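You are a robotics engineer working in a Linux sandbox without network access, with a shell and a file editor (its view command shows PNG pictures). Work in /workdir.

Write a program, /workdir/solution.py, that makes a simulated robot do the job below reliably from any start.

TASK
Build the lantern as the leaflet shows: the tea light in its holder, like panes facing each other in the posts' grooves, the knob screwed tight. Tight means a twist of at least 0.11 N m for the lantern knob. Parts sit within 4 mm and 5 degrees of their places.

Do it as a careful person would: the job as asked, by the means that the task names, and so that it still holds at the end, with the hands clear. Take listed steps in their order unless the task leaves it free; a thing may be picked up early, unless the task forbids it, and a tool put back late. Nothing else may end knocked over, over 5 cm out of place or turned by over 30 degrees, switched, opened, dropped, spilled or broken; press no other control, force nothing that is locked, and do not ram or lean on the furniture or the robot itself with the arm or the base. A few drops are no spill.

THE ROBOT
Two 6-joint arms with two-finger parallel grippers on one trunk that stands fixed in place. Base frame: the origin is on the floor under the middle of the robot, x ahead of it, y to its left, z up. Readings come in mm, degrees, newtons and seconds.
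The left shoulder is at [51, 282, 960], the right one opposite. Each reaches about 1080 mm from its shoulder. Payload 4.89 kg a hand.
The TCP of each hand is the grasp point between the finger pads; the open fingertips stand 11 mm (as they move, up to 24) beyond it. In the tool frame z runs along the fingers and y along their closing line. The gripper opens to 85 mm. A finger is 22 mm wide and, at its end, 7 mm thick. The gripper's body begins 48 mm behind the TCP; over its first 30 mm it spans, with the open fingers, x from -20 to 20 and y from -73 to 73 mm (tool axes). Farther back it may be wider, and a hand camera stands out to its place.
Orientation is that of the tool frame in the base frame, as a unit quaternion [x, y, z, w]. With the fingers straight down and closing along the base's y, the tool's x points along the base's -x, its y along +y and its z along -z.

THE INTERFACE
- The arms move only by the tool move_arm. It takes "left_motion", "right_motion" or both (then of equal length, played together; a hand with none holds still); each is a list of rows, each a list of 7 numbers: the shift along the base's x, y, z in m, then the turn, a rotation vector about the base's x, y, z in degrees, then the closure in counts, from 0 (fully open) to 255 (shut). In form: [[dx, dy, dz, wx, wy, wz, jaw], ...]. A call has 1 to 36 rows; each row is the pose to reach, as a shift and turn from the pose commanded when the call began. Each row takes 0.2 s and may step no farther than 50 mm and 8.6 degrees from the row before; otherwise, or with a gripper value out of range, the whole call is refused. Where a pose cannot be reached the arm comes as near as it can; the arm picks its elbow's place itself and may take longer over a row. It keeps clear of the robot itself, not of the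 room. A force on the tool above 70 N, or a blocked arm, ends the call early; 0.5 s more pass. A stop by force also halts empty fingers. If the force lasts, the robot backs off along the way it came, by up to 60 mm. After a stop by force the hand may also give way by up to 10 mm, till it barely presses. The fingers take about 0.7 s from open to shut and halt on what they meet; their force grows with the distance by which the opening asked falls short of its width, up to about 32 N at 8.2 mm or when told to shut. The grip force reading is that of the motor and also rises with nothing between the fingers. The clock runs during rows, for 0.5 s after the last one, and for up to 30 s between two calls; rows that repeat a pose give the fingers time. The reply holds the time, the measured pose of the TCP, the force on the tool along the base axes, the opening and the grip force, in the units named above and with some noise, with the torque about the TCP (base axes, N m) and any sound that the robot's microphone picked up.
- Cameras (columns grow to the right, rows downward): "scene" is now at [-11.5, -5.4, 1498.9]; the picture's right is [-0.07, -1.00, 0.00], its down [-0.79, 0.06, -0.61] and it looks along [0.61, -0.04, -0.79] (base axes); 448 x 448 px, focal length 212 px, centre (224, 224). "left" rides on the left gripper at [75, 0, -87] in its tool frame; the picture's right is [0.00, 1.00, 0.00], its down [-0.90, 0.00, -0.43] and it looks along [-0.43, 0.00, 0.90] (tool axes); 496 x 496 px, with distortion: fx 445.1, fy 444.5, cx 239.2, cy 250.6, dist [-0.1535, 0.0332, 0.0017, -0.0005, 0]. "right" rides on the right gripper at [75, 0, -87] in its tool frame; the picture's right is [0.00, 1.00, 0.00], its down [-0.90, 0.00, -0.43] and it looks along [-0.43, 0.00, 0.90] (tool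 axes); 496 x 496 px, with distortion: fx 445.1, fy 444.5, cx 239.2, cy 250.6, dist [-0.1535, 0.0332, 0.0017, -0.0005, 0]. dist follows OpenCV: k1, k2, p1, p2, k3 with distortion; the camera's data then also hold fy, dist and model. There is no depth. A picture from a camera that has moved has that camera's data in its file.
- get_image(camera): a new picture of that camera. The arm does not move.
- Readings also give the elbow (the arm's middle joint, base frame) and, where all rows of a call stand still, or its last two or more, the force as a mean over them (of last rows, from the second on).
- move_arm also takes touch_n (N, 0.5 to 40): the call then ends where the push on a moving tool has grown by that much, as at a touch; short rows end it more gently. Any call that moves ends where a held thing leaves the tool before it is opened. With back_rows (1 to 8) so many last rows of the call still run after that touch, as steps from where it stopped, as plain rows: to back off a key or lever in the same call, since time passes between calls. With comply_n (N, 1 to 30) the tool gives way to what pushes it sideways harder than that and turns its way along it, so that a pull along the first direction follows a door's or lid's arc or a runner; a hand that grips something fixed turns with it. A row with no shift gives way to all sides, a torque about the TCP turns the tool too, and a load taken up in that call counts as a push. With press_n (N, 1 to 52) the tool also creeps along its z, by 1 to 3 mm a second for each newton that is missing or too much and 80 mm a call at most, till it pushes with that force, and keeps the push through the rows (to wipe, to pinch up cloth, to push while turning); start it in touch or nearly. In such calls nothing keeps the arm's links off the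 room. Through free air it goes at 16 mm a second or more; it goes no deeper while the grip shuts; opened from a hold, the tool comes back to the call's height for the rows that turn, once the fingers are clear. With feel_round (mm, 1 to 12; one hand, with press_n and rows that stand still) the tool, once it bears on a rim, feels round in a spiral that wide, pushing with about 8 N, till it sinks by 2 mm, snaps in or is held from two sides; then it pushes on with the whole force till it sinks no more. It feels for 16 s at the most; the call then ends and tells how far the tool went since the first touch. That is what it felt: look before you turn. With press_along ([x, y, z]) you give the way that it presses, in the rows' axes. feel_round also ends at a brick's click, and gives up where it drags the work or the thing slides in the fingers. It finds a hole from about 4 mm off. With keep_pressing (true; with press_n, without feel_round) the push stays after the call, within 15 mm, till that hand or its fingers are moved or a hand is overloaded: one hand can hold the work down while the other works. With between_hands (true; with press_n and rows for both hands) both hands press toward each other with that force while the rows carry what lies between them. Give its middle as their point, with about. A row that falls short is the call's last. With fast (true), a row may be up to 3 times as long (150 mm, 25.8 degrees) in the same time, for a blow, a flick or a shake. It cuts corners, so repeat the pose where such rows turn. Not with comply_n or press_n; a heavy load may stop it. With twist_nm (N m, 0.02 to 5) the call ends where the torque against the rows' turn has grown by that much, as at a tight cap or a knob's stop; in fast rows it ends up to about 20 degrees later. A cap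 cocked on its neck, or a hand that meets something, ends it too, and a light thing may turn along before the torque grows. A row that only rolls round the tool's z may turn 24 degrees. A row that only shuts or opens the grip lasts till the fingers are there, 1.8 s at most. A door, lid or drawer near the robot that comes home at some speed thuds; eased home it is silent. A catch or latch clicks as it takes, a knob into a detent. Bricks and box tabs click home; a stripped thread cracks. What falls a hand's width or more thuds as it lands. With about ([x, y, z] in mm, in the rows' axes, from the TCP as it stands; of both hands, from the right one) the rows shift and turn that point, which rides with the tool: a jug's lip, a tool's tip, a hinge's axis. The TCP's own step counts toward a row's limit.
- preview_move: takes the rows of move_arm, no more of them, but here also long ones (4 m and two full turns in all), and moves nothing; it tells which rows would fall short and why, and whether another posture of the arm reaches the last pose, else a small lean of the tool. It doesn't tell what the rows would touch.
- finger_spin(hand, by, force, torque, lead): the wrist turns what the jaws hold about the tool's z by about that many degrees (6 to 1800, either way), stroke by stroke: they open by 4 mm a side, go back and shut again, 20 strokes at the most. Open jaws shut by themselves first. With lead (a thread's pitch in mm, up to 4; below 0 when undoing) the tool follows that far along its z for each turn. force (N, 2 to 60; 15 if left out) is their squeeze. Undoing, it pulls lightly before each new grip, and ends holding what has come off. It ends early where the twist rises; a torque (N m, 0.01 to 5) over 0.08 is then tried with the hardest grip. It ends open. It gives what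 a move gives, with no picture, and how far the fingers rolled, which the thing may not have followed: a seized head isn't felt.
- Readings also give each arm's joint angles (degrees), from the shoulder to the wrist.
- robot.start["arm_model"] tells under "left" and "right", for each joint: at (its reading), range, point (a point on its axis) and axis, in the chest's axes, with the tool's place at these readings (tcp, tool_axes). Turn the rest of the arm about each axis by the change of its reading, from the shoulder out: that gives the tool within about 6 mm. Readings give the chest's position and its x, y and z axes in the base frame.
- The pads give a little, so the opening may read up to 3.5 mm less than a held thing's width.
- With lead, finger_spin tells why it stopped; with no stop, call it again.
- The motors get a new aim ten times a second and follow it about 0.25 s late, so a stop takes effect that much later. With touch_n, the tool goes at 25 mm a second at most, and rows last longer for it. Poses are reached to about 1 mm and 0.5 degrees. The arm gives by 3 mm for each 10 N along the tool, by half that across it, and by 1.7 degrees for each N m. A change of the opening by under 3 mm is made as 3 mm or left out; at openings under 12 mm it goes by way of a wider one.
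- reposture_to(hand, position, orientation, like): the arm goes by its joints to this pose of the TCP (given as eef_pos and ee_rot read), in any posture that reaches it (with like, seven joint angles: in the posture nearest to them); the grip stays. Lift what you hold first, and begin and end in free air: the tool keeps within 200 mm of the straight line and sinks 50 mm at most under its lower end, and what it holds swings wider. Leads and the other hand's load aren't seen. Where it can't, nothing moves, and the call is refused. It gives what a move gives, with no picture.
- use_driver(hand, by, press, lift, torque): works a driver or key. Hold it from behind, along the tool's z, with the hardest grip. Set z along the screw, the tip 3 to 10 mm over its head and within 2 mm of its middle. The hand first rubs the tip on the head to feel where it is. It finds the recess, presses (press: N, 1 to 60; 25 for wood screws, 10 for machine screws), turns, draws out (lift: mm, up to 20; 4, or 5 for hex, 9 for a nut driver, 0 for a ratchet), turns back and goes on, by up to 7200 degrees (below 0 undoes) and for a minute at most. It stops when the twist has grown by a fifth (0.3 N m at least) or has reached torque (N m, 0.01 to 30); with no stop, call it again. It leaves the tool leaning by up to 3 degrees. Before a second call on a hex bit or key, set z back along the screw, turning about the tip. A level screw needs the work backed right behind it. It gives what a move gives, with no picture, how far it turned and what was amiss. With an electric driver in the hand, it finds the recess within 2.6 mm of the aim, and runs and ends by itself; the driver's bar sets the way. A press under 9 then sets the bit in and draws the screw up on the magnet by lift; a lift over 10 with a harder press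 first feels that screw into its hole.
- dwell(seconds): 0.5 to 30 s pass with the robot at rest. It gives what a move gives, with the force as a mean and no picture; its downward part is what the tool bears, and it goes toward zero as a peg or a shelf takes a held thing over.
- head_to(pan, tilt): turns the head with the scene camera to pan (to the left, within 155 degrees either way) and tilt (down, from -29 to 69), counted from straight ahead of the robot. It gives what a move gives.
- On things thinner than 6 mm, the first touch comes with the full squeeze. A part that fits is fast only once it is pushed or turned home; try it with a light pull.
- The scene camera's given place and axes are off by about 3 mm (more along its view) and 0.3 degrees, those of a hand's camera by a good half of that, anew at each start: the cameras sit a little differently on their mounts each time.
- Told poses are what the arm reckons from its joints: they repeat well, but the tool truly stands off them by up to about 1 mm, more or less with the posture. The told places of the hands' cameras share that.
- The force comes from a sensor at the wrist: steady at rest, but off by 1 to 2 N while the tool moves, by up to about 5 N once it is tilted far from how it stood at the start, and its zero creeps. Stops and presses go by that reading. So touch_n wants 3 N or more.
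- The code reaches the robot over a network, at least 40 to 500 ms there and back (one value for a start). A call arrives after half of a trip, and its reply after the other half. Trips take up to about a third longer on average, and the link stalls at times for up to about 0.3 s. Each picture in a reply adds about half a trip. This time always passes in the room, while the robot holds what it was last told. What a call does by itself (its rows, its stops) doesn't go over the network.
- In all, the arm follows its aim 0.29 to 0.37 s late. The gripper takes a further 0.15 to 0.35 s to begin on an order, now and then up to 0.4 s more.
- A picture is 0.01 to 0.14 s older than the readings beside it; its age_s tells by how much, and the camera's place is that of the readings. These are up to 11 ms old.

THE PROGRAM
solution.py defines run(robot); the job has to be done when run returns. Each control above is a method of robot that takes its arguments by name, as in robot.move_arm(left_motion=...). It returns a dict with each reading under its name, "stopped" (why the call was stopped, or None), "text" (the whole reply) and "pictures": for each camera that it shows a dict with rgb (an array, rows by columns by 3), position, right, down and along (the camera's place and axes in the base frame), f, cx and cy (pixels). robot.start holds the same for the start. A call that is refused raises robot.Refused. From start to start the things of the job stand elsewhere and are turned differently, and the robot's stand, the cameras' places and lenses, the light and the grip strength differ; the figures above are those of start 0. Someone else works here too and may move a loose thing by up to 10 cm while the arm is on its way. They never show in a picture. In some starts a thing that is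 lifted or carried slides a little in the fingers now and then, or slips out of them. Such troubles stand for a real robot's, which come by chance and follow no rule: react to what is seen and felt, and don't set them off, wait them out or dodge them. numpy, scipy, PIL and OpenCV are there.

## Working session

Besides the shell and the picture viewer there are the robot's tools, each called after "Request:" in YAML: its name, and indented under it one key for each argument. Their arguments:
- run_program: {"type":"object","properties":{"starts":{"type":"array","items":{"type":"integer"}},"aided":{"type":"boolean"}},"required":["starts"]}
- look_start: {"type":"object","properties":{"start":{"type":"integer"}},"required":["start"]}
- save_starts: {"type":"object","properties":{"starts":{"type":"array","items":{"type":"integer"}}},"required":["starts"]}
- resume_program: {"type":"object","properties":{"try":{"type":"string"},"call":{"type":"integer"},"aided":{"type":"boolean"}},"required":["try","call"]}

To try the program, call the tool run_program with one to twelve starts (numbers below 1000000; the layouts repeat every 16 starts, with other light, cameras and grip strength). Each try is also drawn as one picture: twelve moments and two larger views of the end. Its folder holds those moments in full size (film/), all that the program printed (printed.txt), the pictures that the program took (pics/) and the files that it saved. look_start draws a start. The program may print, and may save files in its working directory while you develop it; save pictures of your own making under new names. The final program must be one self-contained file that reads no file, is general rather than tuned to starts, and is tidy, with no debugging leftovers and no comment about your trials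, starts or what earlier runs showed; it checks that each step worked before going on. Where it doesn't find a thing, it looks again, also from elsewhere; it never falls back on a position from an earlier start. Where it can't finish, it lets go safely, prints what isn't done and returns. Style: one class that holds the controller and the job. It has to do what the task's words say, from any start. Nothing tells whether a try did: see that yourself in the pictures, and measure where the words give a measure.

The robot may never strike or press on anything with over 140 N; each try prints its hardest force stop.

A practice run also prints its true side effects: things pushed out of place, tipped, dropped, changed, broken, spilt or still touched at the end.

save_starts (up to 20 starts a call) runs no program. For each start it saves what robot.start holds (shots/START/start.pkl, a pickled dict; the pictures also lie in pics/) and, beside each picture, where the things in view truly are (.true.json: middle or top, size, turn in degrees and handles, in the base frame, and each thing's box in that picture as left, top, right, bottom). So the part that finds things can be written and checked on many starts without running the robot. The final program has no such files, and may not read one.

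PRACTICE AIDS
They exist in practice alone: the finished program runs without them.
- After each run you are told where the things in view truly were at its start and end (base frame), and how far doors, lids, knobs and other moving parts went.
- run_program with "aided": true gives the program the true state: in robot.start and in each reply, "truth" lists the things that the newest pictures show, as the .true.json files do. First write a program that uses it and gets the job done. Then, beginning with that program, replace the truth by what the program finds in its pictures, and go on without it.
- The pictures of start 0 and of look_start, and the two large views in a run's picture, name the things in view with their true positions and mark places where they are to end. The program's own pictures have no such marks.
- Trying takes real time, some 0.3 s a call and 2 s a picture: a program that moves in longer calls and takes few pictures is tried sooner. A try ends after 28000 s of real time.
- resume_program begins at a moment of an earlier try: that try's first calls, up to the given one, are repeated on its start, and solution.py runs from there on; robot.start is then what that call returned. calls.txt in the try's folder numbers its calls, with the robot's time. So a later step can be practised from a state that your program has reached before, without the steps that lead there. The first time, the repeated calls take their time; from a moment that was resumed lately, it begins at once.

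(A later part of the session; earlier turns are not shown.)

Request:
run_program:
  starts: [49,50,52,55,56,54]

```text
start 49: the program ran to its end; ended at 739 s after 408 calls; force stops 0; side effects: none; picture: runs/014_start49/film.png
truly, at the start (base frame, mm): tea light holder middle [765.0, -335.0, 776.0], turned -90.0 degrees; battery tea light middle [845.0, -335.0, 790.0], turned -90.0 degrees; lantern post middle [755.0, -45.0, 836.0], turned 0.0 degrees; lantern post middle [755.0, 10.0, 836.0], turned -90.0 degrees; lantern post middle [755.0, 65.0, 836.0], turned 180.0 degrees; lantern post middle [755.0, 120.0, 836.0], turned -90.0 degrees; berry pane middle [866.0, 135.0, 821.0], turned -90.0 degrees; blue flower pane middle [866.0, 0.0, 821.0], turned -90.0 degrees; berry pane middle [926.0, 0.0, 821.0], turned -90.0 degrees; blue flower pane middle [926.0, 135.0, 821.0], turned -90.0 degrees; lantern top frame middle [757.0, -455.0, 777.0], turned -90.0 degrees; lantern roof middle [925.0, -455.0, 803.0], turned -90.0 degrees; lantern knob middle [975.0, -349.0, 783.0], turned -122.0 degrees; lantern base middle [830.0, -200.0, 783.0], turned -90.0 degrees; lantern work board middle [835.0, -200.0, 775.0], turned -90.0 degrees
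truly, at the end (base frame, mm): lantern post middle [779.0, -250.0, 842.0], turned 0.0 degrees; lantern post middle [880.0, -150.0, 842.0], turned 179.0 degrees; lantern post middle [879.0, -250.0, 842.0], turned 90.0 degrees; lantern post middle [780.0, -150.0, 842.0], turned -91.0 degrees; berry pane middle [779.0, -200.0, 845.0], turned -91.0 degrees; blue flower pane middle [829.0, -250.0, 845.0], turned -180.0 degrees; berry pane middle [868.0, 0.0, 821.0], turned -90.0 degrees; blue flower pane middle [829.0, -149.0, 845.0], turned 0.0 degrees; lantern top frame middle [757.0, -455.0, 777.0], turned -90.0 degrees; lantern roof middle [925.0, -455.0, 803.0], turned -90.0 degrees; lantern knob middle [975.0, -349.0, 783.0], turned -122.0 degrees
truly, parts that move: drying box door turns from 0 (shut) to 110 (open) degrees: 0 at the start, 0 to 0 on the way, 0 at the end
Starting on the red pane again: the red pane is not where it was.
Starting on the red pane again: the red pane is not where it was.
Starting on the red pane again: the red pane is not where it was.
Starting on the red pane again: the red pane is not where it was.
Stopped, as the red pane could not be set in. Not done: the panes, the top frame, the roof, the knob, tightening the knob.

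start 50: the program ran to its end; ended at 930 s after 469 calls; force stops 0; side effects: none; picture: runs/014_start50/film.png
truly, at the start (base frame, mm): tea light holder middle [715.0, -235.0, 776.0], turned -90.0 degrees; battery tea light middle [795.0, -235.0, 790.0], turned -90.0 degrees; lantern post middle [705.0, 55.0, 836.0], turned 0.0 degrees; lantern post middle [705.0, 110.0, 836.0], turned -90.0 degrees; lantern post middle [705.0, 165.0, 836.0], turned 180.0 degrees; lantern post middle [705.0, 220.0, 836.0], turned -90.0 degrees; berry pane middle [816.0, 235.0, 821.0], turned -90.0 degrees; blue flower pane middle [816.0, 100.0, 821.0], turned -90.0 degrees; berry pane middle [876.0, 100.0, 821.0], turned -90.0 degrees; blue flower pane middle [876.0, 235.0, 821.0], turned -90.0 degrees; lantern top frame middle [707.0, -355.0, 777.0], turned -90.0 degrees; lantern roof middle [875.0, -355.0, 803.0], turned -90.0 degrees; lantern knob middle [924.0, -196.0, 783.0], turned 143.0 degrees; lantern base middle [780.0, -100.0, 783.0], turned -90.0 degrees
truly, at the end (base frame, mm): lantern post middle [729.0, -149.0, 842.0], turned -1.0 degrees; lantern post middle [831.0, -51.0, 842.0], turned 178.0 degrees; lantern post middle [731.0, -49.0, 842.0], turned -92.0 degrees; berry pane middle [781.0, -50.0, 845.0], turned -1.0 degrees; blue flower pane middle [730.0, -99.0, 845.0], turned -91.0 degrees; lantern top frame middle [780.0, -100.0, 908.0], turned -91.0 degrees; lantern roof middle [780.0, -100.0, 943.0], turned -92.0 degrees; lantern knob middle [780.0, -100.0, 981.0], turned 141.0 degrees
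truly, parts that move: drying box door turns from 0 (shut) to 110 (open) degrees: 0 at the start, 0 to 0 on the way, 0 at the end; drying box knob turns from -35 (shut) to 35 (open) degrees: -35 at the start, -35 to -35 on the way, -35 at the end
The lantern is built.

start 52: the program ran to its end; ended at 1224 s after 482 calls; force stops 0; side effects: none; picture: runs/014_start52/film.png
truly, at the start (base frame, mm): tea light holder middle [615.0, -135.0, 776.0], turned -90.0 degrees; battery tea light middle [544.0, 86.0, 790.0], turned -80.0 degrees; lantern post middle [605.0, 155.0, 836.0], turned 0.0 degrees; lantern post middle [605.0, 210.0, 836.0], turned -90.0 degrees; lantern post middle [605.0, 265.0, 836.0], turned 180.0 degrees; lantern post middle [605.0, 320.0, 836.0], turned -90.0 degrees; berry pane middle [716.0, 335.0, 821.0], turned -90.0 degrees; blue flower pane middle [716.0, 200.0, 821.0], turned -90.0 degrees; berry pane middle [776.0, 200.0, 821.0], turned -90.0 degrees; blue flower pane middle [776.0, 335.0, 821.0], turned -90.0 degrees; lantern top frame middle [607.0, -255.0, 777.0], turned -90.0 degrees; lantern roof middle [850.0, -322.0, 803.0], turned 83.0 degrees; lantern knob middle [886.0, -145.0, 774.0], turned -61.0 degrees; lantern base middle [680.0, 0.0, 783.0], turned -90.0 degrees; lantern work board middle [685.0, 0.0, 775.0], turned -90.0 degrees; 34 mm flat brush middle [728.0, 702.0, 774.0], turned -155.0 degrees
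truly, at the end (base frame, mm): lantern post middle [629.0, -49.0, 842.0], turned -1.0 degrees; lantern post middle [631.0, 51.0, 842.0], turned -91.0 degrees; lantern post middle [731.0, 49.0, 842.0], turned 178.0 degrees; berry pane middle [681.0, 50.0, 845.0], turned 179.0 degrees; blue flower pane middle [630.0, 1.0, 845.0], turned -91.0 degrees; lantern top frame middle [680.0, 0.0, 908.0], turned -91.0 degrees; lantern roof middle [680.0, 0.0, 943.0], turned 88.0 degrees; lantern knob middle [680.0, 0.0, 981.0], turned -62.0 degrees
truly, parts that move: drying box door turns from 0 (shut) to 110 (open) degrees: 0 at the start, 0 to 0 on the way, 0 at the end; drying box knob turns from -35 (shut) to 35 (open) degrees: -35 at the start, -35 to -35 on the way, -35 at the end
The lantern is built.

start 55: the program ran to its end; ended at 1002 s after 487 calls; force stops 0; side effects: none; picture: runs/014_start55/film.png
truly, at the start (base frame, mm): tea light holder middle [655.0, 53.0, 776.0], turned -83.0 degrees; battery tea light middle [803.0, 107.0, 790.0], turned 143.0 degrees; lantern post middle [705.0, 155.0, 836.0], turned 0.0 degrees; lantern post middle [705.0, 210.0, 836.0], turned -90.0 degrees; lantern post middle [705.0, 265.0, 836.0], turned 180.0 degrees; lantern post middle [705.0, 320.0, 836.0], turned -90.0 degrees; berry pane middle [816.0, 335.0, 821.0], turned -90.0 degrees; blue flower pane middle [816.0, 200.0, 821.0], turned -90.0 degrees; berry pane middle [876.0, 200.0, 821.0], turned -90.0 degrees; blue flower pane middle [876.0, 335.0, 821.0], turned -90.0 degrees; lantern top frame middle [707.0, -255.0, 777.0], turned -90.0 degrees; lantern roof middle [947.0, -208.0, 803.0], turned -176.0 degrees; lantern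 knob middle [939.0, 2.0, 783.0], turned -117.0 degrees; lantern base middle [780.0, 0.0, 783.0], turned -90.0 degrees; lantern work board middle [785.0, 0.0, 775.0], turned -90.0 degrees
truly, at the end (base frame, mm): lantern post middle [729.0, -50.0, 842.0], turned -1.0 degrees; lantern post middle [730.0, 50.0, 842.0], turned -91.0 degrees; blue flower pane middle [729.0, 0.0, 845.0], turned -90.0 degrees; lantern top frame middle [779.0, 0.0, 909.0], turned -1.0 degrees; lantern roof middle [779.0, 0.0, 943.0], turned 179.0 degrees; lantern knob middle [779.0, 0.0, 981.0], turned -73.0 degrees
truly, parts that move: drying box door turns from 0 (shut) to 110 (open) degrees: 0 at the start, 0 to 0 on the way, 0 at the end
Starting on the holder again: the holder is not where it was.
The lantern is built.

start 56: the program ran to its end; ended at 1005 s after 510 calls; force stops 0; side effects: none; picture: runs/014_start56/film.png
truly, at the start (base frame, mm): tea light holder middle [696.0, -102.0, 776.0], turned 121.0 degrees; battery tea light middle [845.0, -285.0, 790.0], turned -90.0 degrees; lantern post middle [755.0, 5.0, 836.0], turned 0.0 degrees; lantern post middle [755.0, 60.0, 836.0], turned -90.0 degrees; lantern post middle [755.0, 115.0, 836.0], turned 180.0 degrees; lantern post middle [755.0, 170.0, 836.0], turned -90.0 degrees; berry pane middle [866.0, 185.0, 821.0], turned -90.0 degrees; blue flower pane middle [866.0, 50.0, 821.0], turned -90.0 degrees; berry pane middle [926.0, 50.0, 821.0], turned -90.0 degrees; blue flower pane middle [926.0, 185.0, 821.0], turned -90.0 degrees; lantern top frame middle [757.0, -405.0, 777.0], turned -90.0 degrees; lantern roof middle [990.0, -401.0, 803.0], turned -78.0 degrees;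 lantern base middle [830.0, -150.0, 783.0], turned -90.0 degrees; lantern work board middle [835.0, -150.0, 775.0], turned -90.0 degrees
truly, at the end (base frame, mm): lantern post middle [779.0, -199.0, 842.0], turned -1.0 degrees; lantern post middle [881.0, -101.0, 843.0], turned 179.0 degrees; lantern post middle [879.0, -201.0, 842.0], turned 89.0 degrees; lantern post middle [780.0, -100.0, 843.0], turned -91.0 degrees; berry pane middle [829.0, -200.0, 845.0], turned 0.0 degrees; berry pane middle [831.0, -100.0, 845.0], turned -1.0 degrees; blue flower pane middle [780.0, -150.0, 845.0], turned -90.0 degrees; lantern top frame middle [830.0, -150.0, 909.0], turned -91.0 degrees; lantern roof middle [830.0, -151.0, 943.0], turned -91.0 degrees; lantern knob middle [830.0, -151.0, 981.0], turned -178.0 degrees
truly, parts that move: drying box door turns from 0 (shut) to 110 (open) degrees: 0 at the start, 0 to 0 on the way, 0 at the end; drying box knob turns from -35 (shut) to 35 (open) degrees: -35 at the start, -35 to -35 on the way, -35 at the end
Starting on the knob again: a part slipped out of the fingers.
The lantern is built.

start 54: the program ran to its end; ended at 988 s after 467 calls; force stops 0; side effects: none; picture: runs/014_start54/film.png
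truly, at the start (base frame, mm): tea light holder middle [715.0, -235.0, 776.0], turned -90.0 degrees; battery tea light middle [795.0, -235.0, 790.0], turned -90.0 degrees; lantern post middle [705.0, 55.0, 836.0], turned 0.0 degrees; lantern post middle [705.0, 110.0, 836.0], turned -90.0 degrees; lantern post middle [705.0, 165.0, 836.0], turned 180.0 degrees; lantern post middle [705.0, 220.0, 836.0], turned -90.0 degrees; berry pane middle [816.0, 235.0, 821.0], turned -90.0 degrees; blue flower pane middle [816.0, 100.0, 821.0], turned -90.0 degrees; berry pane middle [876.0, 100.0, 821.0], turned -90.0 degrees; blue flower pane middle [876.0, 235.0, 821.0], turned -90.0 degrees; lantern top frame middle [707.0, -355.0, 777.0], turned -90.0 degrees; lantern roof middle [958.0, -422.0, 802.0], turned 98.0 degrees; lantern knob middle [976.0, -246.0, 774.0], turned -112.0 degrees; lantern base middle [780.0, -100.0, 783.0], turned -90.0 degrees; lantern work board middle [785.0, -100.0, 775.0], turned -90.0 degrees; 34 mm flat brush middle [828.0, 602.0, 774.0], turned -155.0 degrees
truly, at the end (base frame, mm): lantern post middle [730.0, -150.0, 842.0], turned -1.0 degrees; lantern post middle [830.0, -50.0, 842.0], turned 179.0 degrees; lantern post middle [730.0, -50.0, 842.0], turned -91.0 degrees; berry pane middle [779.0, -50.0, 845.0], turned 1.0 degrees; blue flower pane middle [730.0, -100.0, 845.0], turned -89.0 degrees; lantern top frame middle [780.0, -100.0, 908.0], turned -91.0 degrees; lantern roof middle [780.0, -100.0, 943.0], turned 88.0 degrees; lantern knob middle [780.0, -100.0, 981.0], turned -98.0 degrees
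truly, parts that move: drying box door turns from 0 (shut) to 110 (open) degrees: 0 at the start, 0 to 0 on the way, 0 at the end; drying box knob turns from -35 (shut) to 35 (open) degrees: -35 at the start, -35 to -35 on the way, -35 at the end
Starting on the light again: the light is not where it was.
The lantern is built.
```

```bash
cd /workdir; grep -v "== mark" runs/014_start49/log.txt | tail -48 | cut -c1-190 | head -30; echo; grep -B4 -A8 "left the tool" runs/014_start56/log.txt | cut -c1-190
```

```text
[568] c307 v118 plan red pane left 51 [ 868.02  130.83  865.57 -178.89   32.05   90.44] [ 780.09 -198.05  793.14    0.      0.     89.76]
[583] c312 v119 sight red pane 1.0 [ 0.63 -0.4  -0.01 -0.11  0.01  0.26]
[584] c314 v120 sight red pane 0.99 [-1.89 -0.87  0.04  0.87 -0.05 -0.06]
[589] c317 v121 sight red pane 0.73 [ 0.91 -0.53 -0.03 -0.34  0.    0.26]
[592] c319 v121 gap 2.9 17.1 [865.5, 128.9, 900.8]
[599] c323 v123 grip 0.83 [ 0.    1.1  -0.72 -0.02 -0.08 -0.06] off [-0.07 -0.19 -0.1 ] at [  2.71   2.36 145.69  -0.07  -0.07  -0.02]
[602] c326 v125 grip 0.84 [ 0.47  0.26 -0.67 -0.08 -0.15 -0.32] off [ 0.22 -0.27 -0.06] at [  0.54   0.61 129.6    0.11   0.15   0.28]
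[618] c332 v125 tap from [  0.03   0.16 121.37] to [-0.   -0.27  0.94] [-0.7, -0.7, 0.7]
[618] c334 v127 grip 0.93 [ 0.72  0.06  0.32  0.11  0.22 -0.  ] off [-0.17 -0.19 -0.12] at [ 0.32  0.23  0.21 -0.01 -0.3  -0.22]
[622] c338 v129 placed red pane 0.9 [ 0.18  0.15  0.11 -0.   -0.21 -0.44]
[622] c338 v129 plan red pane left 56 [927.48  13.84 864.03 178.88  40.25  89.46] [864.51   1.45 769.17   0.     0.    89.96]
[631] c341 v130 sight red pane 0.96 [ 3.69 -0.44  0.08 -1.48 -0.24 -0.17]
[632] c343 v131 sight red pane 0.54 [0. 0. 0. 0. 0. 0.]
[632] c343 v131 gap 22.0 0.2 [930.2, 13.4, 908.4]
[632] c343 v131 MISHAP RuntimeError: the red pane is not where it was 22.0 [930.2, 13.4, 908.4]
[640] c348 v133 FOUND red pane [925.38   0.89 769.15   1.84   0.01  90.65] moved [-7.24 -0.4  -0.07]
[640] c348 v133 placed red pane 0.82 [ -0.51 -60.87  -0.01   1.84   0.01   0.68]
[640] c348 v133 plan red pane left 55 [ 928.3    12.64  864.04 -177.6    39.98   92.19] [864.51   1.45 769.17   0.     0.    89.96]
[648] c351 v134 sight red pane 0.97 [ 7.15  0.49 -0.06 -4.14 -0.06 -0.65]
[649] c353 v135 sight red pane 0.53 [0. 0. 0. 0. 0. 0.]
[649] c353 v135 gap 22.0 0.0 [930.3, 14.0, 907.2]
[649] c353 v135 MISHAP RuntimeError: the red pane is not where it was 22.0 [930.3, 14.0, 907.2]
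[657] c358 v137 FOUND red pane [925.53   0.75 769.14   1.77   0.04  90.61] moved [-7.   -0.63  0.05]
[657] c358 v137 placed red pane 0.82 [ -0.66 -61.01  -0.02   1.77   0.04   0.64]
[657] c358 v137 plan red pane left 55 [ 928.34   12.55  864.03 -177.68   40.02   92.09] [864.51   1.45 769.17   0.     0.    89.96]
[664] c361 v138 sight red pane 0.97 [ 7.    0.12 -0.02 -4.02  0.   -0.62]
[666] c363 v139 sight red pane 0.54 [0. 0. 0. 0. 0. 0.]
[666] c363 v139 gap 22.0 0.0 [930.3, 14.0, 907.6]
[666] c363 v139 MISHAP RuntimeError: the red pane is not where it was 22.0 [930.3, 14.0, 907.6]
[674] c368 v141 FOUND red pane [925.25   1.01 769.15   1.78   0.01  90.73] moved [-7.28  0.14  0.03]

[193] c103 v41 plan knob right 18 [ 930.02  -78.52  803.74 -179.61    7.69 -164.95] [ 696.65 -102.62  768.6     0.      0.      0.  ]
[203] c107 v42 sight knob 0.93 [ 0.08 -0.18 -0.42 -0.02 -0.27  0.  ]
[205] c109 v43 sight knob 0.95 [ 0.17  0.28 -0.22  0.24 -0.32  0.  ]
[208] c112 v44 sight knob 0.97 [ 0.01  0.14 -0.08 -0.01  0.04  0.  ]
   !! 114 stopped in row 5 (right hand): the held thing left the tool; the commanded pose is now the measured one []
[212] c114 v44 gap 0.0 27.2 [929.9, -78.2, 838.3]
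[212] c114 v44 MISHAP RuntimeError: a part slipped out of the fingers 0.0 [929.9, -78.2, 838.3]
[212] c114 v44 == mark mishap114 real 233
[219] c120 v46 FOUND knob [932.66 -82.2  769.02  -0.44   0.29  -0.  ] moved [  0.22  -4.27 -33.96]
[219] c120 v46 placed knob 0.96 [236.    20.42   0.41  -0.44   0.29  -0.  ]
[219] c120 v46 == mark take120 real 243
[219] c120 v46 plan knob right 18 [ 930.43  -82.58  803.74 -179.65    7.6  -164.95] [ 696.65 -102.62  768.6     0.      0.      0.  ]
[222] c122 v47 sight knob 0.93 [ 0.3   0.14 -0.36  0.12 -0.4   0.  ]
```

```bash
cd /workdir && ls && wc -l src/*.py && cat src/d_job.py
```

```text
dev.py
e1.py
e2.py
e3.py
e4.py
e5.py
e6.py
e7.py
lib.py
mk.sh
pics
reach.py
runs
shots
solution.py
src
start0
t1.py
t2.py
t3.py
t4.py
t5.py
t6.py
tmp
tools.py
  338 src/a_geom.py
  359 src/b_vision.py
  129 src/c_plan.py
  576 src/d_job.py
   85 src/z_dev.py
 1487 total
# ---------------------------------------------------------------- the job

KIT = {"frame": 1, "roof": 1, "holder": 1, "light": 1, "knob": 1, "red pane": 2, "blue pane": 2, "post": 4}
BENCH = Record(centre=np.array([750.0, -100.0]), height=770.0)
TWIST = 0.18
FIRM_SPREAD = np.array([0.8, 0.5, 0.5, 0.3, 1.2, 0.4])
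SLID_SPREAD = np.array([5, 0.7, 7, 0.5, 6, 0.5])
BUILT_SPREAD = np.array([0.6, 0.6, 0.2, 0.2, 0.2, 1.0])
SEATED_SPREAD = np.array([1.5, 1.5, 1.5, 0.6, 0.6, 2.0])
CLOSE_SLACK = (0.12, 0.02)


class LanternBuilder:
    """One hand works at a time; the other is parked, or watches from the side while a part is set in."""

    def __init__(self, robot):
        self.robot = robot
        self.state = robot.start
        self.mount = {hand: np.eye(4) for hand in SIDE}
        self.offset = {hand: np.zeros(3) for hand in SIDE}
        self.aim = {hand: self.told(hand) for hand in SIDE}
        self.jaw = dict.fromkeys(SIDE, 0)
        self.hand = "right"
        self.base = None
        self.kit, self.fixtures = [], []
        self.held, self.grip = None, None
        self.surveyed = False

    # ------------------------------------------------------------ what is known

    def told(self, hand):
        return pose(Rotation.from_quat(self.state[f"{hand}_ee_rot"]).as_matrix(), self.state[f"{hand}_eef_pos"])

    def tool(self):
        """The working hand's pose, corrected by what its camera last saw of the base."""
        return shift(self.offset[self.hand]) @ self.told(self.hand)

    def commanded(self):
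        return shift(self.offset[self.hand]) @ self.aim[self.hand]

    def gap(self):
        return self.state[f"{self.hand}_finger_gap"]

    def holding(self):
        if self.held is None:
            return False
        width = STYLES[self.held.kind].width
        return max(1.0, width - 3.5) < self.gap() < width + 2

    def hand_body(self, hand, whole=True):
        model = gripper(round(self.state[f"{hand}_finger_gap"]))
        return body(model.solids if whole else model.fingers, shift(self.offset[hand]) @ self.told(hand))

    def floor(self):
        return self.base.pose[2, 3] if self.base else BENCH.height

    def parts(self):
        return ([self.base] if self.base else []) + self.kit

    def the(self, kind):
        return next(thing for thing in self.kit if thing.kind == kind)

    def some(self, name, placed):
        """The parts with that word in their kind that are already built in, or that are still loose."""
        return [thing for thing in self.kit if name in thing.kind and thing.placed == placed]

    def bodies(self):
        return self.parts() + self.fixtures

    def obstacles(self, moving=None):
        """What the hand must keep off: other parts, the bench, and what stands behind the board."""
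        floor, (x, y) = self.floor(), self.base.pose[:2, 3] if self.base else BENCH.centre
        back = max([x + 245] + [thing.pose[0, 3] + 30 for thing in self.kit]) - x
        top = min(0.0, moving.pose[2, 3] - floor) if moving else 0.0
        room = [box(600, 900, -100, top if self.surveyed else POST + 15),
                solid(rectangle(100, 900, -20, back + 95), rectangle(100, 900, 280, back + 180))]
        return [other for other in self.bodies() if other is not moving] + [body(room, shift((x, y, floor)))]

    # ------------------------------------------------------------ moving

    def update(self, reply):
        self.state = {**self.state, **reply}
        if self.held:
            self.held.pose = self.tool() @ self.grip
        return reply

    def follow(self, path, **options):
        """Moves the working hand through the poses. Returns why it was stopped, if it was."""
        hand = self.hand
        path = [shift(-self.offset[hand]) @ tool for tool in path]
        for first in range(0, len(path), 22):
            aim, stretch = self.aim[hand], path[first:first + 22]
            rows = [[*(tool[:3, 3] - aim[:3, 3]) / 1000, *turn_between(aim, tool), self.jaw[hand]]
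                    for tool in stretch]
            reply = self.update(self.robot.move_arm(**{f"{hand}_motion": np.array(rows).tolist()}, **options))
            self.aim[hand] = self.told(hand) if reply["stopped"] else stretch[-1]
            if "left the tool" in (reply["stopped"] or ""):
                raise RuntimeError("a part slipped out of the fingers")
            if reply["stopped"]:
                return reply["stopped"]
        return None

    def move(self, *corners, step=40.0):
        """Moves through free air by way of the corners."""
        corners = [self.commanded(), *corners]
        path = [drawn_in(self.hand, tool) for a, b in zip(corners, corners[1:])
                for tool in glide(self.hand, a, b, step)]
        stopped = self.follow(path)
        if stopped or norm(self.tool()[:3, 3] - path[-1][:3, 3]) > 8:
            raise RuntimeError(f"the {self.hand} hand did not get through")

    def lift(self, height, step=8.0):
        self.move(raised(self.commanded(), height), step=step)

    def sink(self, way, force, step):
        """Goes slowly down, and tells whether something was touched on the way."""
        start = self.commanded()
        return self.follow(glide(self.hand, start, raised(start, -way), step), touch_n=force) is not None

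    def travel(self, goal):
        points = gripper_skin(round(self.gap()))
        if self.held:
            points = np.vstack([points, apply(self.grip, self.held.shape.skin)])
        obstacles = self.obstacles(self.held) + [self.hand_body(OTHER[self.hand])]
        corners = plan_route(self.hand, self.commanded(), goal, points, obstacles, self.floor() + 80)
        if corners is None:
            raise RuntimeError(f"there is no free way for the {self.hand} hand")
        self.move(*corners[1:])

    def set_gap(self, gap):
        jaw = round(np.interp(gap, [0, 11.2, 35.2, 60.5, 85], [255, 220, 150, 75, 0]))
        if jaw != self.jaw[self.hand]:
            self.jaw[self.hand] = jaw
            self.follow([self.commanded()])

    @contextmanager
    def other_hand(self):
        """Lets the idle hand stand in as the working one."""
        hand, held = self.hand, self.held
        self.hand, self.held = OTHER[hand], None
        try:
            yield
        finally:
            self.hand, self.held = hand, held

    def use(self, hand):
        """Makes a hand the working one, and parks the other out of its way."""
        self.hand = hand
        with self.other_hand():
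            park = shift((430, 430 * SIDE[self.hand], 1100)) @ DOWN
            if norm(self.tool()[:3, 3] - park[:3, 3]) > 10:
                self.travel(park)
            self.set_gap(85)

    # ------------------------------------------------------------ looking

    def look(self):
        picture = self.update(self.robot.get_image(camera=self.hand))["pictures"][self.hand]
        picture = dict(picture, position=picture["position"] + self.offset[self.hand])
        return make_view(picture, self.mount[self.hand], [self.hand_body(hand, hand != self.hand) for hand in SIDE])

    def look_at(self, target, distances, cost=lambda tool: 0):
        """Takes a picture of a point from the free place that costs least."""
        wish = pointing(0, -10)

        def total(tool):
            return cost(tool) + strain(self.hand, [tool]) + norm(turn_between(wish, tool)) / 10

        for tool in sorted(vantages(target, distances), key=total):
            if reachable(self.hand, tool) and hand_clearance(tool, [self.gap()], self.obstacles()) > 12:
                self.travel(tool)
                return self.look()
        raise RuntimeError("there is no place to look from")

    def watch(self, thing):
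        """Brings the idle hand's camera to where it sees a part and the base from the side."""
        busy = body([drum(135, -400, 30)], self.commanded())
        with self.other_hand():
            for tool in side_vantages(self.hand, (middle(thing) + middle(self.base)) / 2):
                if reachable(self.hand, tool) and hand_clearance(tool, [85], self.obstacles() + [busy]) > 15:
                    self.travel(tool)
                    break

    def look_twice(self, near):
        """Pictures from both hands, set right by the base and by what is built on it.

        They also tell how far the working hand, near a point, is off its told place.
        """
        with self.other_hand():
            side = self.look()
        own = self.look()
        told = own.camera
        built = [thing for kind in ("post", "frame", "roof") for thing in self.some(kind, True)]
        register(side, [self.base] + built, self.bodies(), [1, 1, 1, 0.05, 0.05, 0.1])
        refine([own, side], [(thing, BUILT_SPREAD, None) for thing in built], [self.base], self.bodies(), (0.6, 0.05))
        self.offset[self.hand] += apply(own.camera @ inverse(told), near) - near
        self.update({})
        for view in (own, side):
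            view.told = view.camera @ inverse(view.mount)
        return [own, side]

    # ------------------------------------------------------------ finding the parts

    def find_base(self):
        views = []
        for x, y in ((0, 0), (80, -150), (-80, 150), (0, -300), (80, 100)):
            views.append(self.look_at(np.r_[BENCH.centre + (x, y), BENCH.height], [460]))
            found = detect(views, "base", 1, [], [], BENCH.height, BENCH.centre, (250, 350))
            if found and found[0].merit > 1.1:
                self.base = found[0]
                self.base.pose = min(alike(self.base.pose, 90), key=lambda where: -where[0, 0])
                self.fixtures = [body([box(77, 40, 0, 22), box(40, 77, 0, 22)], self.base.pose)]
                return
        raise RuntimeError("the base was not found")

    def calibrate(self):
        """Looks at the base from all round, to learn how the camera sits on the working hand."""
        views, tools = [], []

        def sameness(tool):
            return -min([norm(turn_between(tool, other)) for other in tools] + [65])

        for distance in (300, 260, 330, 260, 300, 260):
            views.append(self.look_at(apply(self.base.pose, BASE_TOP * Z), [distance, distance + 50], sameness))
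            tools.append(self.tool())
        seen = part("base", self.base.pose)
        search(views[:1], seen, [], np.array([4, 4, 3, 0.3, 0.3, 1]))
        for view in views[1:]:
            register(view, [seen], [], [3, 3, 3, 0.1, 0.1, 0.4])
        for _ in range(2):
            self.mount[self.hand] = self.mount[self.hand] @ refine(
                views, [(seen, [5, 5, 5, 0.3, 0.3, 1], None)], [], [], (0.2, 0.03), (2, 0.25))
            for view in views:
                view.mount = self.mount[self.hand]
        if edge_support(views, seen, []) < FAIR_FIT:
            raise RuntimeError(f"the {self.hand} camera could not be calibrated")
        return seen

    def missing(self):
        counts = {kind: count - sum(thing.kind == kind for thing in self.kit) for kind, count in KIT.items()}
        return {kind: count for kind, count in counts.items() if count}

    def take_stock(self, views):
        for kind, count in self.missing().items():
            self.kit += detect(views, kind, count, self.parts(), self.fixtures, self.floor(),
                               self.base.pose[:2, 3] + (40, 0), (260, 480))

    def survey(self):
        """Calibrates both cameras and finds the parts of the kit."""
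        self.use("left")
        self.use("right")
        self.find_base()
        views = []
        for hand, spots in (("right", ((50, 0), (50, -170), (50, -330), (170, -230))),
                            ("left", ((50, 130), (50, 290)))):
            self.use(hand)
            seen = self.calibrate()
            if hand == "right":
                self.base.pose = seen.pose
            self.offset[hand] += middle(self.base) - middle(seen)
            views += [self.look_at(self.base.pose[:3, 3] + (*spot, 0), [430]) for spot in spots]
        self.take_stock(views)
        for spot in itertools.product((110, -30), (250, 0, -280), (0,)):
            if self.missing():
                self.use("left" if spot[1] > 0 else "right")
                views.append(self.look_at(self.base.pose[:3, 3] + spot, [380]))
                self.take_stock(views)
        if self.missing():
            raise RuntimeError(f"not found: {', '.join(self.missing())}")
        for thing in self.kit:
            thing.home = stance(thing)
        self.fixtures += racks(self.kit, self.floor())
        self.surveyed = True

    def sight(self, thing, share):
        """Looks at a loose part once more, and follows it if it is still about where it was."""
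        seen = part(thing.kind, thing.pose)
        others = [other for other in self.bodies() if other is not thing]
        spread = share * loose_spread(thing) * (1, 1, 0.1, 1, 1, 1)
        if settle([self.look()], seen, others, spread, CLOSE_SLACK) < FAIR_FIT:
            raise RuntimeError(f"the {thing.kind} is not where it was")
        thing.pose = seen.pose

    def find_again(self, thing):
        """Looks for a part that is no longer where it was, first nearby and then farther off."""
        self.use(self.hand)
        views, others = [], [other for other in self.parts() if other is not thing]
        for x, y, reach in ((0, 0, 130), (-40, 70, 150), (40, -70, 150), (-80, -150, 300), (0, 150, 300)):
            views.append(self.look_at(np.r_[thing.pose[:2, 3] + (x, y), self.floor()], [330 + reach / 3]))
            found = len(views) > 1 and detect(views, thing.kind, 1, others, self.fixtures, self.floor(),
                                              thing.pose[:2, 3], (reach, reach))
            if found:
                thing.pose = found[0].pose
                return
        raise RuntimeError(f"the {thing.kind} is lost")

    def locate(self, thing, target):
        """Finds a part that was let go: at the target if it was over it, or else on the bench."""
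        if norm(thing.pose[:2, 3] - target[:2, 3]) < 10:
            views = self.look_twice(middle(thing))
            for guess in (thing.pose, target):
                thing.pose = guess
                if settle(views, thing, self.bodies(), SEATED_SPREAD, CLOSE_SLACK) > FAIR_FIT:
                    turn_grooves(views, thing, self.bodies())
                    return
        self.find_again(thing)

    # ------------------------------------------------------------ carrying a part

    def take(self, thing, plan):
        """Takes hold of a part and lifts it."""
        opening = STYLES[thing.kind].opening
        self.use(plan.hand)
        self.set_gap(opening)
        tips = apply(stance(thing) @ plan.grasp, gripper_skin(opening))[:, 2].min()
        above = apply(thing.pose, thing.shape.skin)[:, 2].max() - tips + 8
        for height, share in ((above + 50, 1.0), (above, 0.5)):
            self.travel(drawn_in(self.hand, raised(stance(thing) @ plan.grasp, height)))
            self.sight(thing, share)
        self.move(raised(stance(thing) @ plan.grasp, above))
        if self.sink(above, 5, step=3.0):
            raise RuntimeError(f"the fingers met something on their way to the {thing.kind}")
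        self.sight(thing, 0.3)
        if thing.pose[2, 3] < self.floor() + 3:
            thing.home = stance(thing)
        self.set_gap(0)
        error = inverse(self.tool()) @ thing.pose @ plan.grasp
        self.held, self.grip = thing, shift(error[:3, 3] * (1, 0, 1)) @ inverse(plan.grasp)
        if not self.holding():
            raise RuntimeError(f"the fingers missed the {thing.kind}")
        self.lift(35)

    def check_grip(self):
        """Measures how the held part lies in the fingers, for it may have slid."""
        thing = self.held
        views = self.look_twice(thing.pose[:3, 3])
        tool = self.tool()
        pads, best = tool @ shift(8 * Z), None
        for spread in (FIRM_SPREAD, SLID_SPREAD, SLID_SPREAD * (2.5, 1, 2.5, 1, 2.5, 1)):
            thing.pose = tool @ self.grip
            search(views, thing, self.bodies(), spread, pads)
            refine([Record(**vars(view)) for view in views], [(thing, FIRM_SPREAD, pads)], [], self.bodies(),
                   CLOSE_SLACK)
            fit = Record(support=edge_support(views, thing, self.bodies()), grip=inverse(tool) @ thing.pose)
            if best is None or fit.support > best.support + 0.03:
                best = fit
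            if best.support > 0.93:
                break
        if best.support < FAIR_FIT or not self.holding():
            raise RuntimeError(f"the {thing.kind} is not well in the fingers")
        self.grip = best.grip
        self.update({})
        return best.support

    def hover(self, wanted):
        """Brings the held part to a pose as exactly as the arm can."""
        goal = wanted @ inverse(self.grip)
        for _ in range(4):
            self.move(raised(goal, 3), goal, step=15.0)
            miss = wanted[:3, 3] - self.held.pose[:3, 3]
            if norm(miss[:2]) < 0.5:
                break
            goal = shift(0.6 * miss) @ goal

    def lower(self, target, depth):
        """Lowers the held part, slowly at the mouth and at the seat, till it bears."""
        for height, step in ((depth - 7, 1.0), (10, 4.0), (-7, 1.0)):
            way = self.held.pose[2, 3] - target[2, 3] - height
            if way > 0.5 and self.sink(way, 4 + step / 2, step):
                break

    def insert(self, target, depth):
        """Sets the held part into its place, trying round about it if it catches on the rim."""
        self.use(self.hand)
        self.travel(drawn_in(self.hand, raised(target, depth + 28) @ inverse(self.grip)))
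        self.watch(self.held)
        self.check_grip()
        self.move(raised(target, depth + 12) @ inverse(self.grip), step=15.0)
        self.check_grip()
        for miss in np.vstack([np.zeros((2, 3)), circle(0.9, 0, 4), circle(1.8, 0, 6)]):
            self.hover(shift(miss) @ raised(target, depth + 4))
            self.lower(target, depth)
            self.check_grip()
            height = self.held.pose[2, 3] - target[2, 3]
            if height < np.clip(depth / 2, 2, 3):
                return
            self.lift(depth + 6 - height)
        raise RuntimeError(f"the {self.held.kind} would not go in")

    def set_back(self):
        """Returns a part that is still held to where it stood, or else sets it on what is below it."""
        with suppress(RuntimeError):
            if self.holding():
                self.insert(self.held.home, RACK if self.held.shape.height > 100 else 0)
                return
        with suppress(RuntimeError):
            if self.holding():
                self.sink(self.held.pose[2, 3] - self.floor() + 15, 5, step=3.0)

    def carry(self, thing, targets, depth):
        """Takes a loose part and sets it into one of the targets. After a mishap it begins anew."""
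        for _ in range(5):
            plan = plan_transfer(thing, targets, self.obstacles(thing), depth)
            if plan is None:
                raise RuntimeError(f"the {thing.kind} is out of reach")
            try:
                self.take(thing, plan)
                self.insert(plan.target, depth)
            except RuntimeError as trouble:
                print(f"Starting on the {thing.kind} again: {trouble}.")
                self.set_back()
            self.held = None
            self.set_gap(STYLES[thing.kind].opening)
            self.lift(50, step=15.0)
            self.locate(thing, plan.target)
            if sits(thing, plan.target):
                return
        raise RuntimeError(f"the {thing.kind} could not be set in")

    # ------------------------------------------------------------ choosing the ways

    def stopover(self, thing, targets, slots):
        """The cost of the easiest way to the targets, and the rack slot that it goes by, if any."""
        obstacles, depth = self.obstacles(thing), STYLES[thing.kind].depth
        direct = plan_transfer(thing, targets, obstacles, depth)
        ways = [(direct.cost if direct else 1000, None)]
        for slot in slots if ways[0][0] > 60 else []:
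            clear = [other for other in obstacles if norm(other.pose[:3, 3] - slot[:3, 3]) > 5]
            first = plan_transfer(thing, alike(slot, 90 if thing.kind == "post" else 180), clear, RACK)
            second = first and plan_transfer(part(thing.kind, first.target), targets, clear, depth)
            if second:
                ways.append((20 + first.cost + second.cost, first.target))
        return min(ways, key=lambda way: way[0])

    def slots(self, thing):
        """The places in the racks that take such a part."""
        return [other.home for other in self.kit if other.shape.height == thing.shape.height > 100]

    def fit(self, thing, targets):
        """Builds a part in, by way of a free slot in its rack if no one grasp serves from where it stands."""
        free = [slot for slot in self.slots(thing)
                if all(norm(other.pose[:3, 3] - slot[:3, 3]) > 10 for other in self.kit)]
        slot = self.stopover(thing, targets, free)[1] if free else None
        if slot is not None:
            self.carry(thing, [slot], RACK)
        self.carry(thing, targets, STYLES[thing.kind].depth)
        thing.placed = True

    def assign(self, things, places, allowed=lambda order: True):
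        """Pairs parts with places (each a list of poses) so that the hands have the easiest work.

        Parts that go straight to their place come first, and of them those for the far side.
        """
        ways = [[self.stopover(thing, targets, self.slots(thing)) for targets in places] for thing in things]
        orders = filter(allowed, itertools.permutations(range(len(places))))
        order = min(orders, key=lambda order: sum(row[k][0] for row, k in zip(ways, order)))
        turns = sorted(range(len(things)),
                       key=lambda n: (ways[n][order[n]][1] is not None, -places[order[n]][0][0, 3]))
        return [(things[n], order[n]) for n in turns]

    # ------------------------------------------------------------ the leaflet's steps

    def set_holder(self):
        self.fit(self.the("holder"), alike(raised(self.base.pose, BASE_TOP), 0))

    def set_light(self):
        self.fit(self.the("light"), alike(raised(self.base.pose, BASE_TOP + HOLDER_FLOOR), 0))

    def bring_knob_near(self):
        """Moves the knob to where another part stood, if the built lantern would bar the way to it."""
        knob, style = self.the("knob"), STYLES["knob"]
        roof = part("roof", raised(self.base.pose, SOCKET_FLOOR + POST - POCKET + FRAME - PLUG))
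        obstacles = self.obstacles(knob) + [roof, body([box(66, 66, 0, SOCKET_FLOOR + POST)], self.base.pose)]
        targets = alike(raised(roof.pose, CAP_TOP + THREAD), 0)

        def cost(where):
            plan = plan_transfer(part("knob", where), targets, obstacles, style.depth)
            return plan.cost if plan else 1000

        spot = min((thing.home for thing in self.some("", True)), key=cost)
        if cost(knob.pose) > cost(spot) + 25:
            self.carry(knob, alike(spot, 0), 0)

    def set_posts(self):
        self.bring_knob_near()
        places = [[self.base.pose @ shift(socket + SOCKET_FLOOR * Z) @ turn(90 * k * Z)]
                  for k, socket in enumerate(SOCKETS)]
        for post, k in self.assign(self.some("post", False), places):
            self.fit(post, places[k])

    def post_tops(self):
        """The tops of the placed posts, in the order of the sockets."""
        tops = [apply(post.pose, POST * Z) for post in self.some("post", True)]
        return np.array([min(tops, key=lambda top: norm(top - socket)) for socket in apply(self.base.pose, SOCKETS)])

    def pane_place(self, side):
        a, b = self.post_tops()[[side, (side + 1) % 4]]
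        yaw = np.degrees(np.arctan2(b[1] - a[1], b[0] - a[0]))
        return alike(shift(np.r_[(a + b)[:2] / 2, self.floor() + BASE_TOP]) @ turn(yaw * Z), 180)

    def set_panes(self):
        panes = sorted(self.some("pane", False), key=lambda pane: pane.kind)
        places = [self.pane_place(side) for side in range(4)]
        for pane, side in self.assign(panes, places, lambda order: (order[0] - order[1]) % 2 == 0):
            self.fit(pane, self.pane_place(side))

    def set_frame(self):
        centre = np.r_[self.post_tops().mean(0)[:2], self.floor() + SOCKET_FLOOR + POST - POCKET]
        self.fit(self.the("frame"), alike(pose(self.base.pose[:3, :3], centre), 90))

    def set_roof(self):
        self.fit(self.the("roof"), alike(raised(upright(self.the("frame").pose), FRAME - PLUG), 90))

    def set_knob(self):
        self.fit(self.the("knob"), alike(raised(upright(self.the("roof").pose), CAP_TOP + THREAD), 0))

    def knob_height(self):
        """How far the knob stands above its seat on the roof."""
        knob = self.the("knob")
        views = self.look_twice(middle(knob))
        if settle(views, knob, self.bodies(), np.array([1, 1, 1.5, 0.3, 0.3, 1e-3]), CLOSE_SLACK) < FAIR_FIT:
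            raise RuntimeError("the knob is not seen on its stud")
        return (inverse(self.the("roof").pose) @ knob.pose)[2, 3] - CAP_TOP

    def spin(self, degrees):
        """Turns the knob with the fingers. Tells whether the twist rose to that of a tight knob."""
        reply = self.update(self.robot.finger_spin(hand=self.hand, by=degrees, force=15, torque=TWIST,
                                                   lead=PITCH * float(np.sign(degrees))))
        self.aim[self.hand] = self.told(self.hand)
        self.jaw[self.hand] = None
        self.set_gap(STYLES["knob"].opening)
        return "torque asked for" in (reply["stopped"] or "")

    def tighten_knob(self):
        """Screws the knob down till it is on its seat and has twice running resisted the full twist."""
        knob, roof = self.the("knob"), self.the("roof")
        plan = plan_transfer(knob, [stance(knob)], self.obstacles(knob), 0, lean=0)
        if plan is None:
            raise RuntimeError("the knob is out of reach")
        self.use(plan.hand)
        self.set_gap(STYLES["knob"].opening)
        self.travel(drawn_in(self.hand, raised(stance(knob) @ plan.grasp, 45)))
        self.watch(knob)
        self.knob_height()
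        stops, square = 0, roof.pose
        for _ in range(12):
            self.move(stance(knob) @ plan.grasp, step=9.0)
            resisted = self.spin(540)
            seated = self.knob_height() < 1.5
            if resisted and not seated:
                self.spin(-300)
            stops = stops + 1 if resisted and seated else 0
            if stops == 2:
                break
        self.lift(60, step=15.0)
        if stops < 2:
            raise RuntimeError("the knob did not come tight")
        self.knob_height()
        if not sits(roof, square):
            raise RuntimeError("the roof has turned with the knob")

    def build(self):
        steps = [("finding the parts", self.survey), ("the holder", self.set_holder),
                 ("the tea light", self.set_light), ("the posts", self.set_posts), ("the panes", self.set_panes),
                 ("the top frame", self.set_frame), ("the roof", self.set_roof), ("the knob", self.set_knob),
                 ("tightening the knob", self.tighten_knob)]
        try:
            while steps:
                steps[0][1]()
                steps.pop(0)
            print("The lantern is built.")
        except (RuntimeError, self.robot.Refused) as trouble:
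            print(f"Stopped, as {trouble}. Not done: {', '.join(name for name, _ in steps)}.")
        for hand in (OTHER[self.hand], self.hand):
            with suppress(RuntimeError, self.robot.Refused):
                self.use(hand)
```

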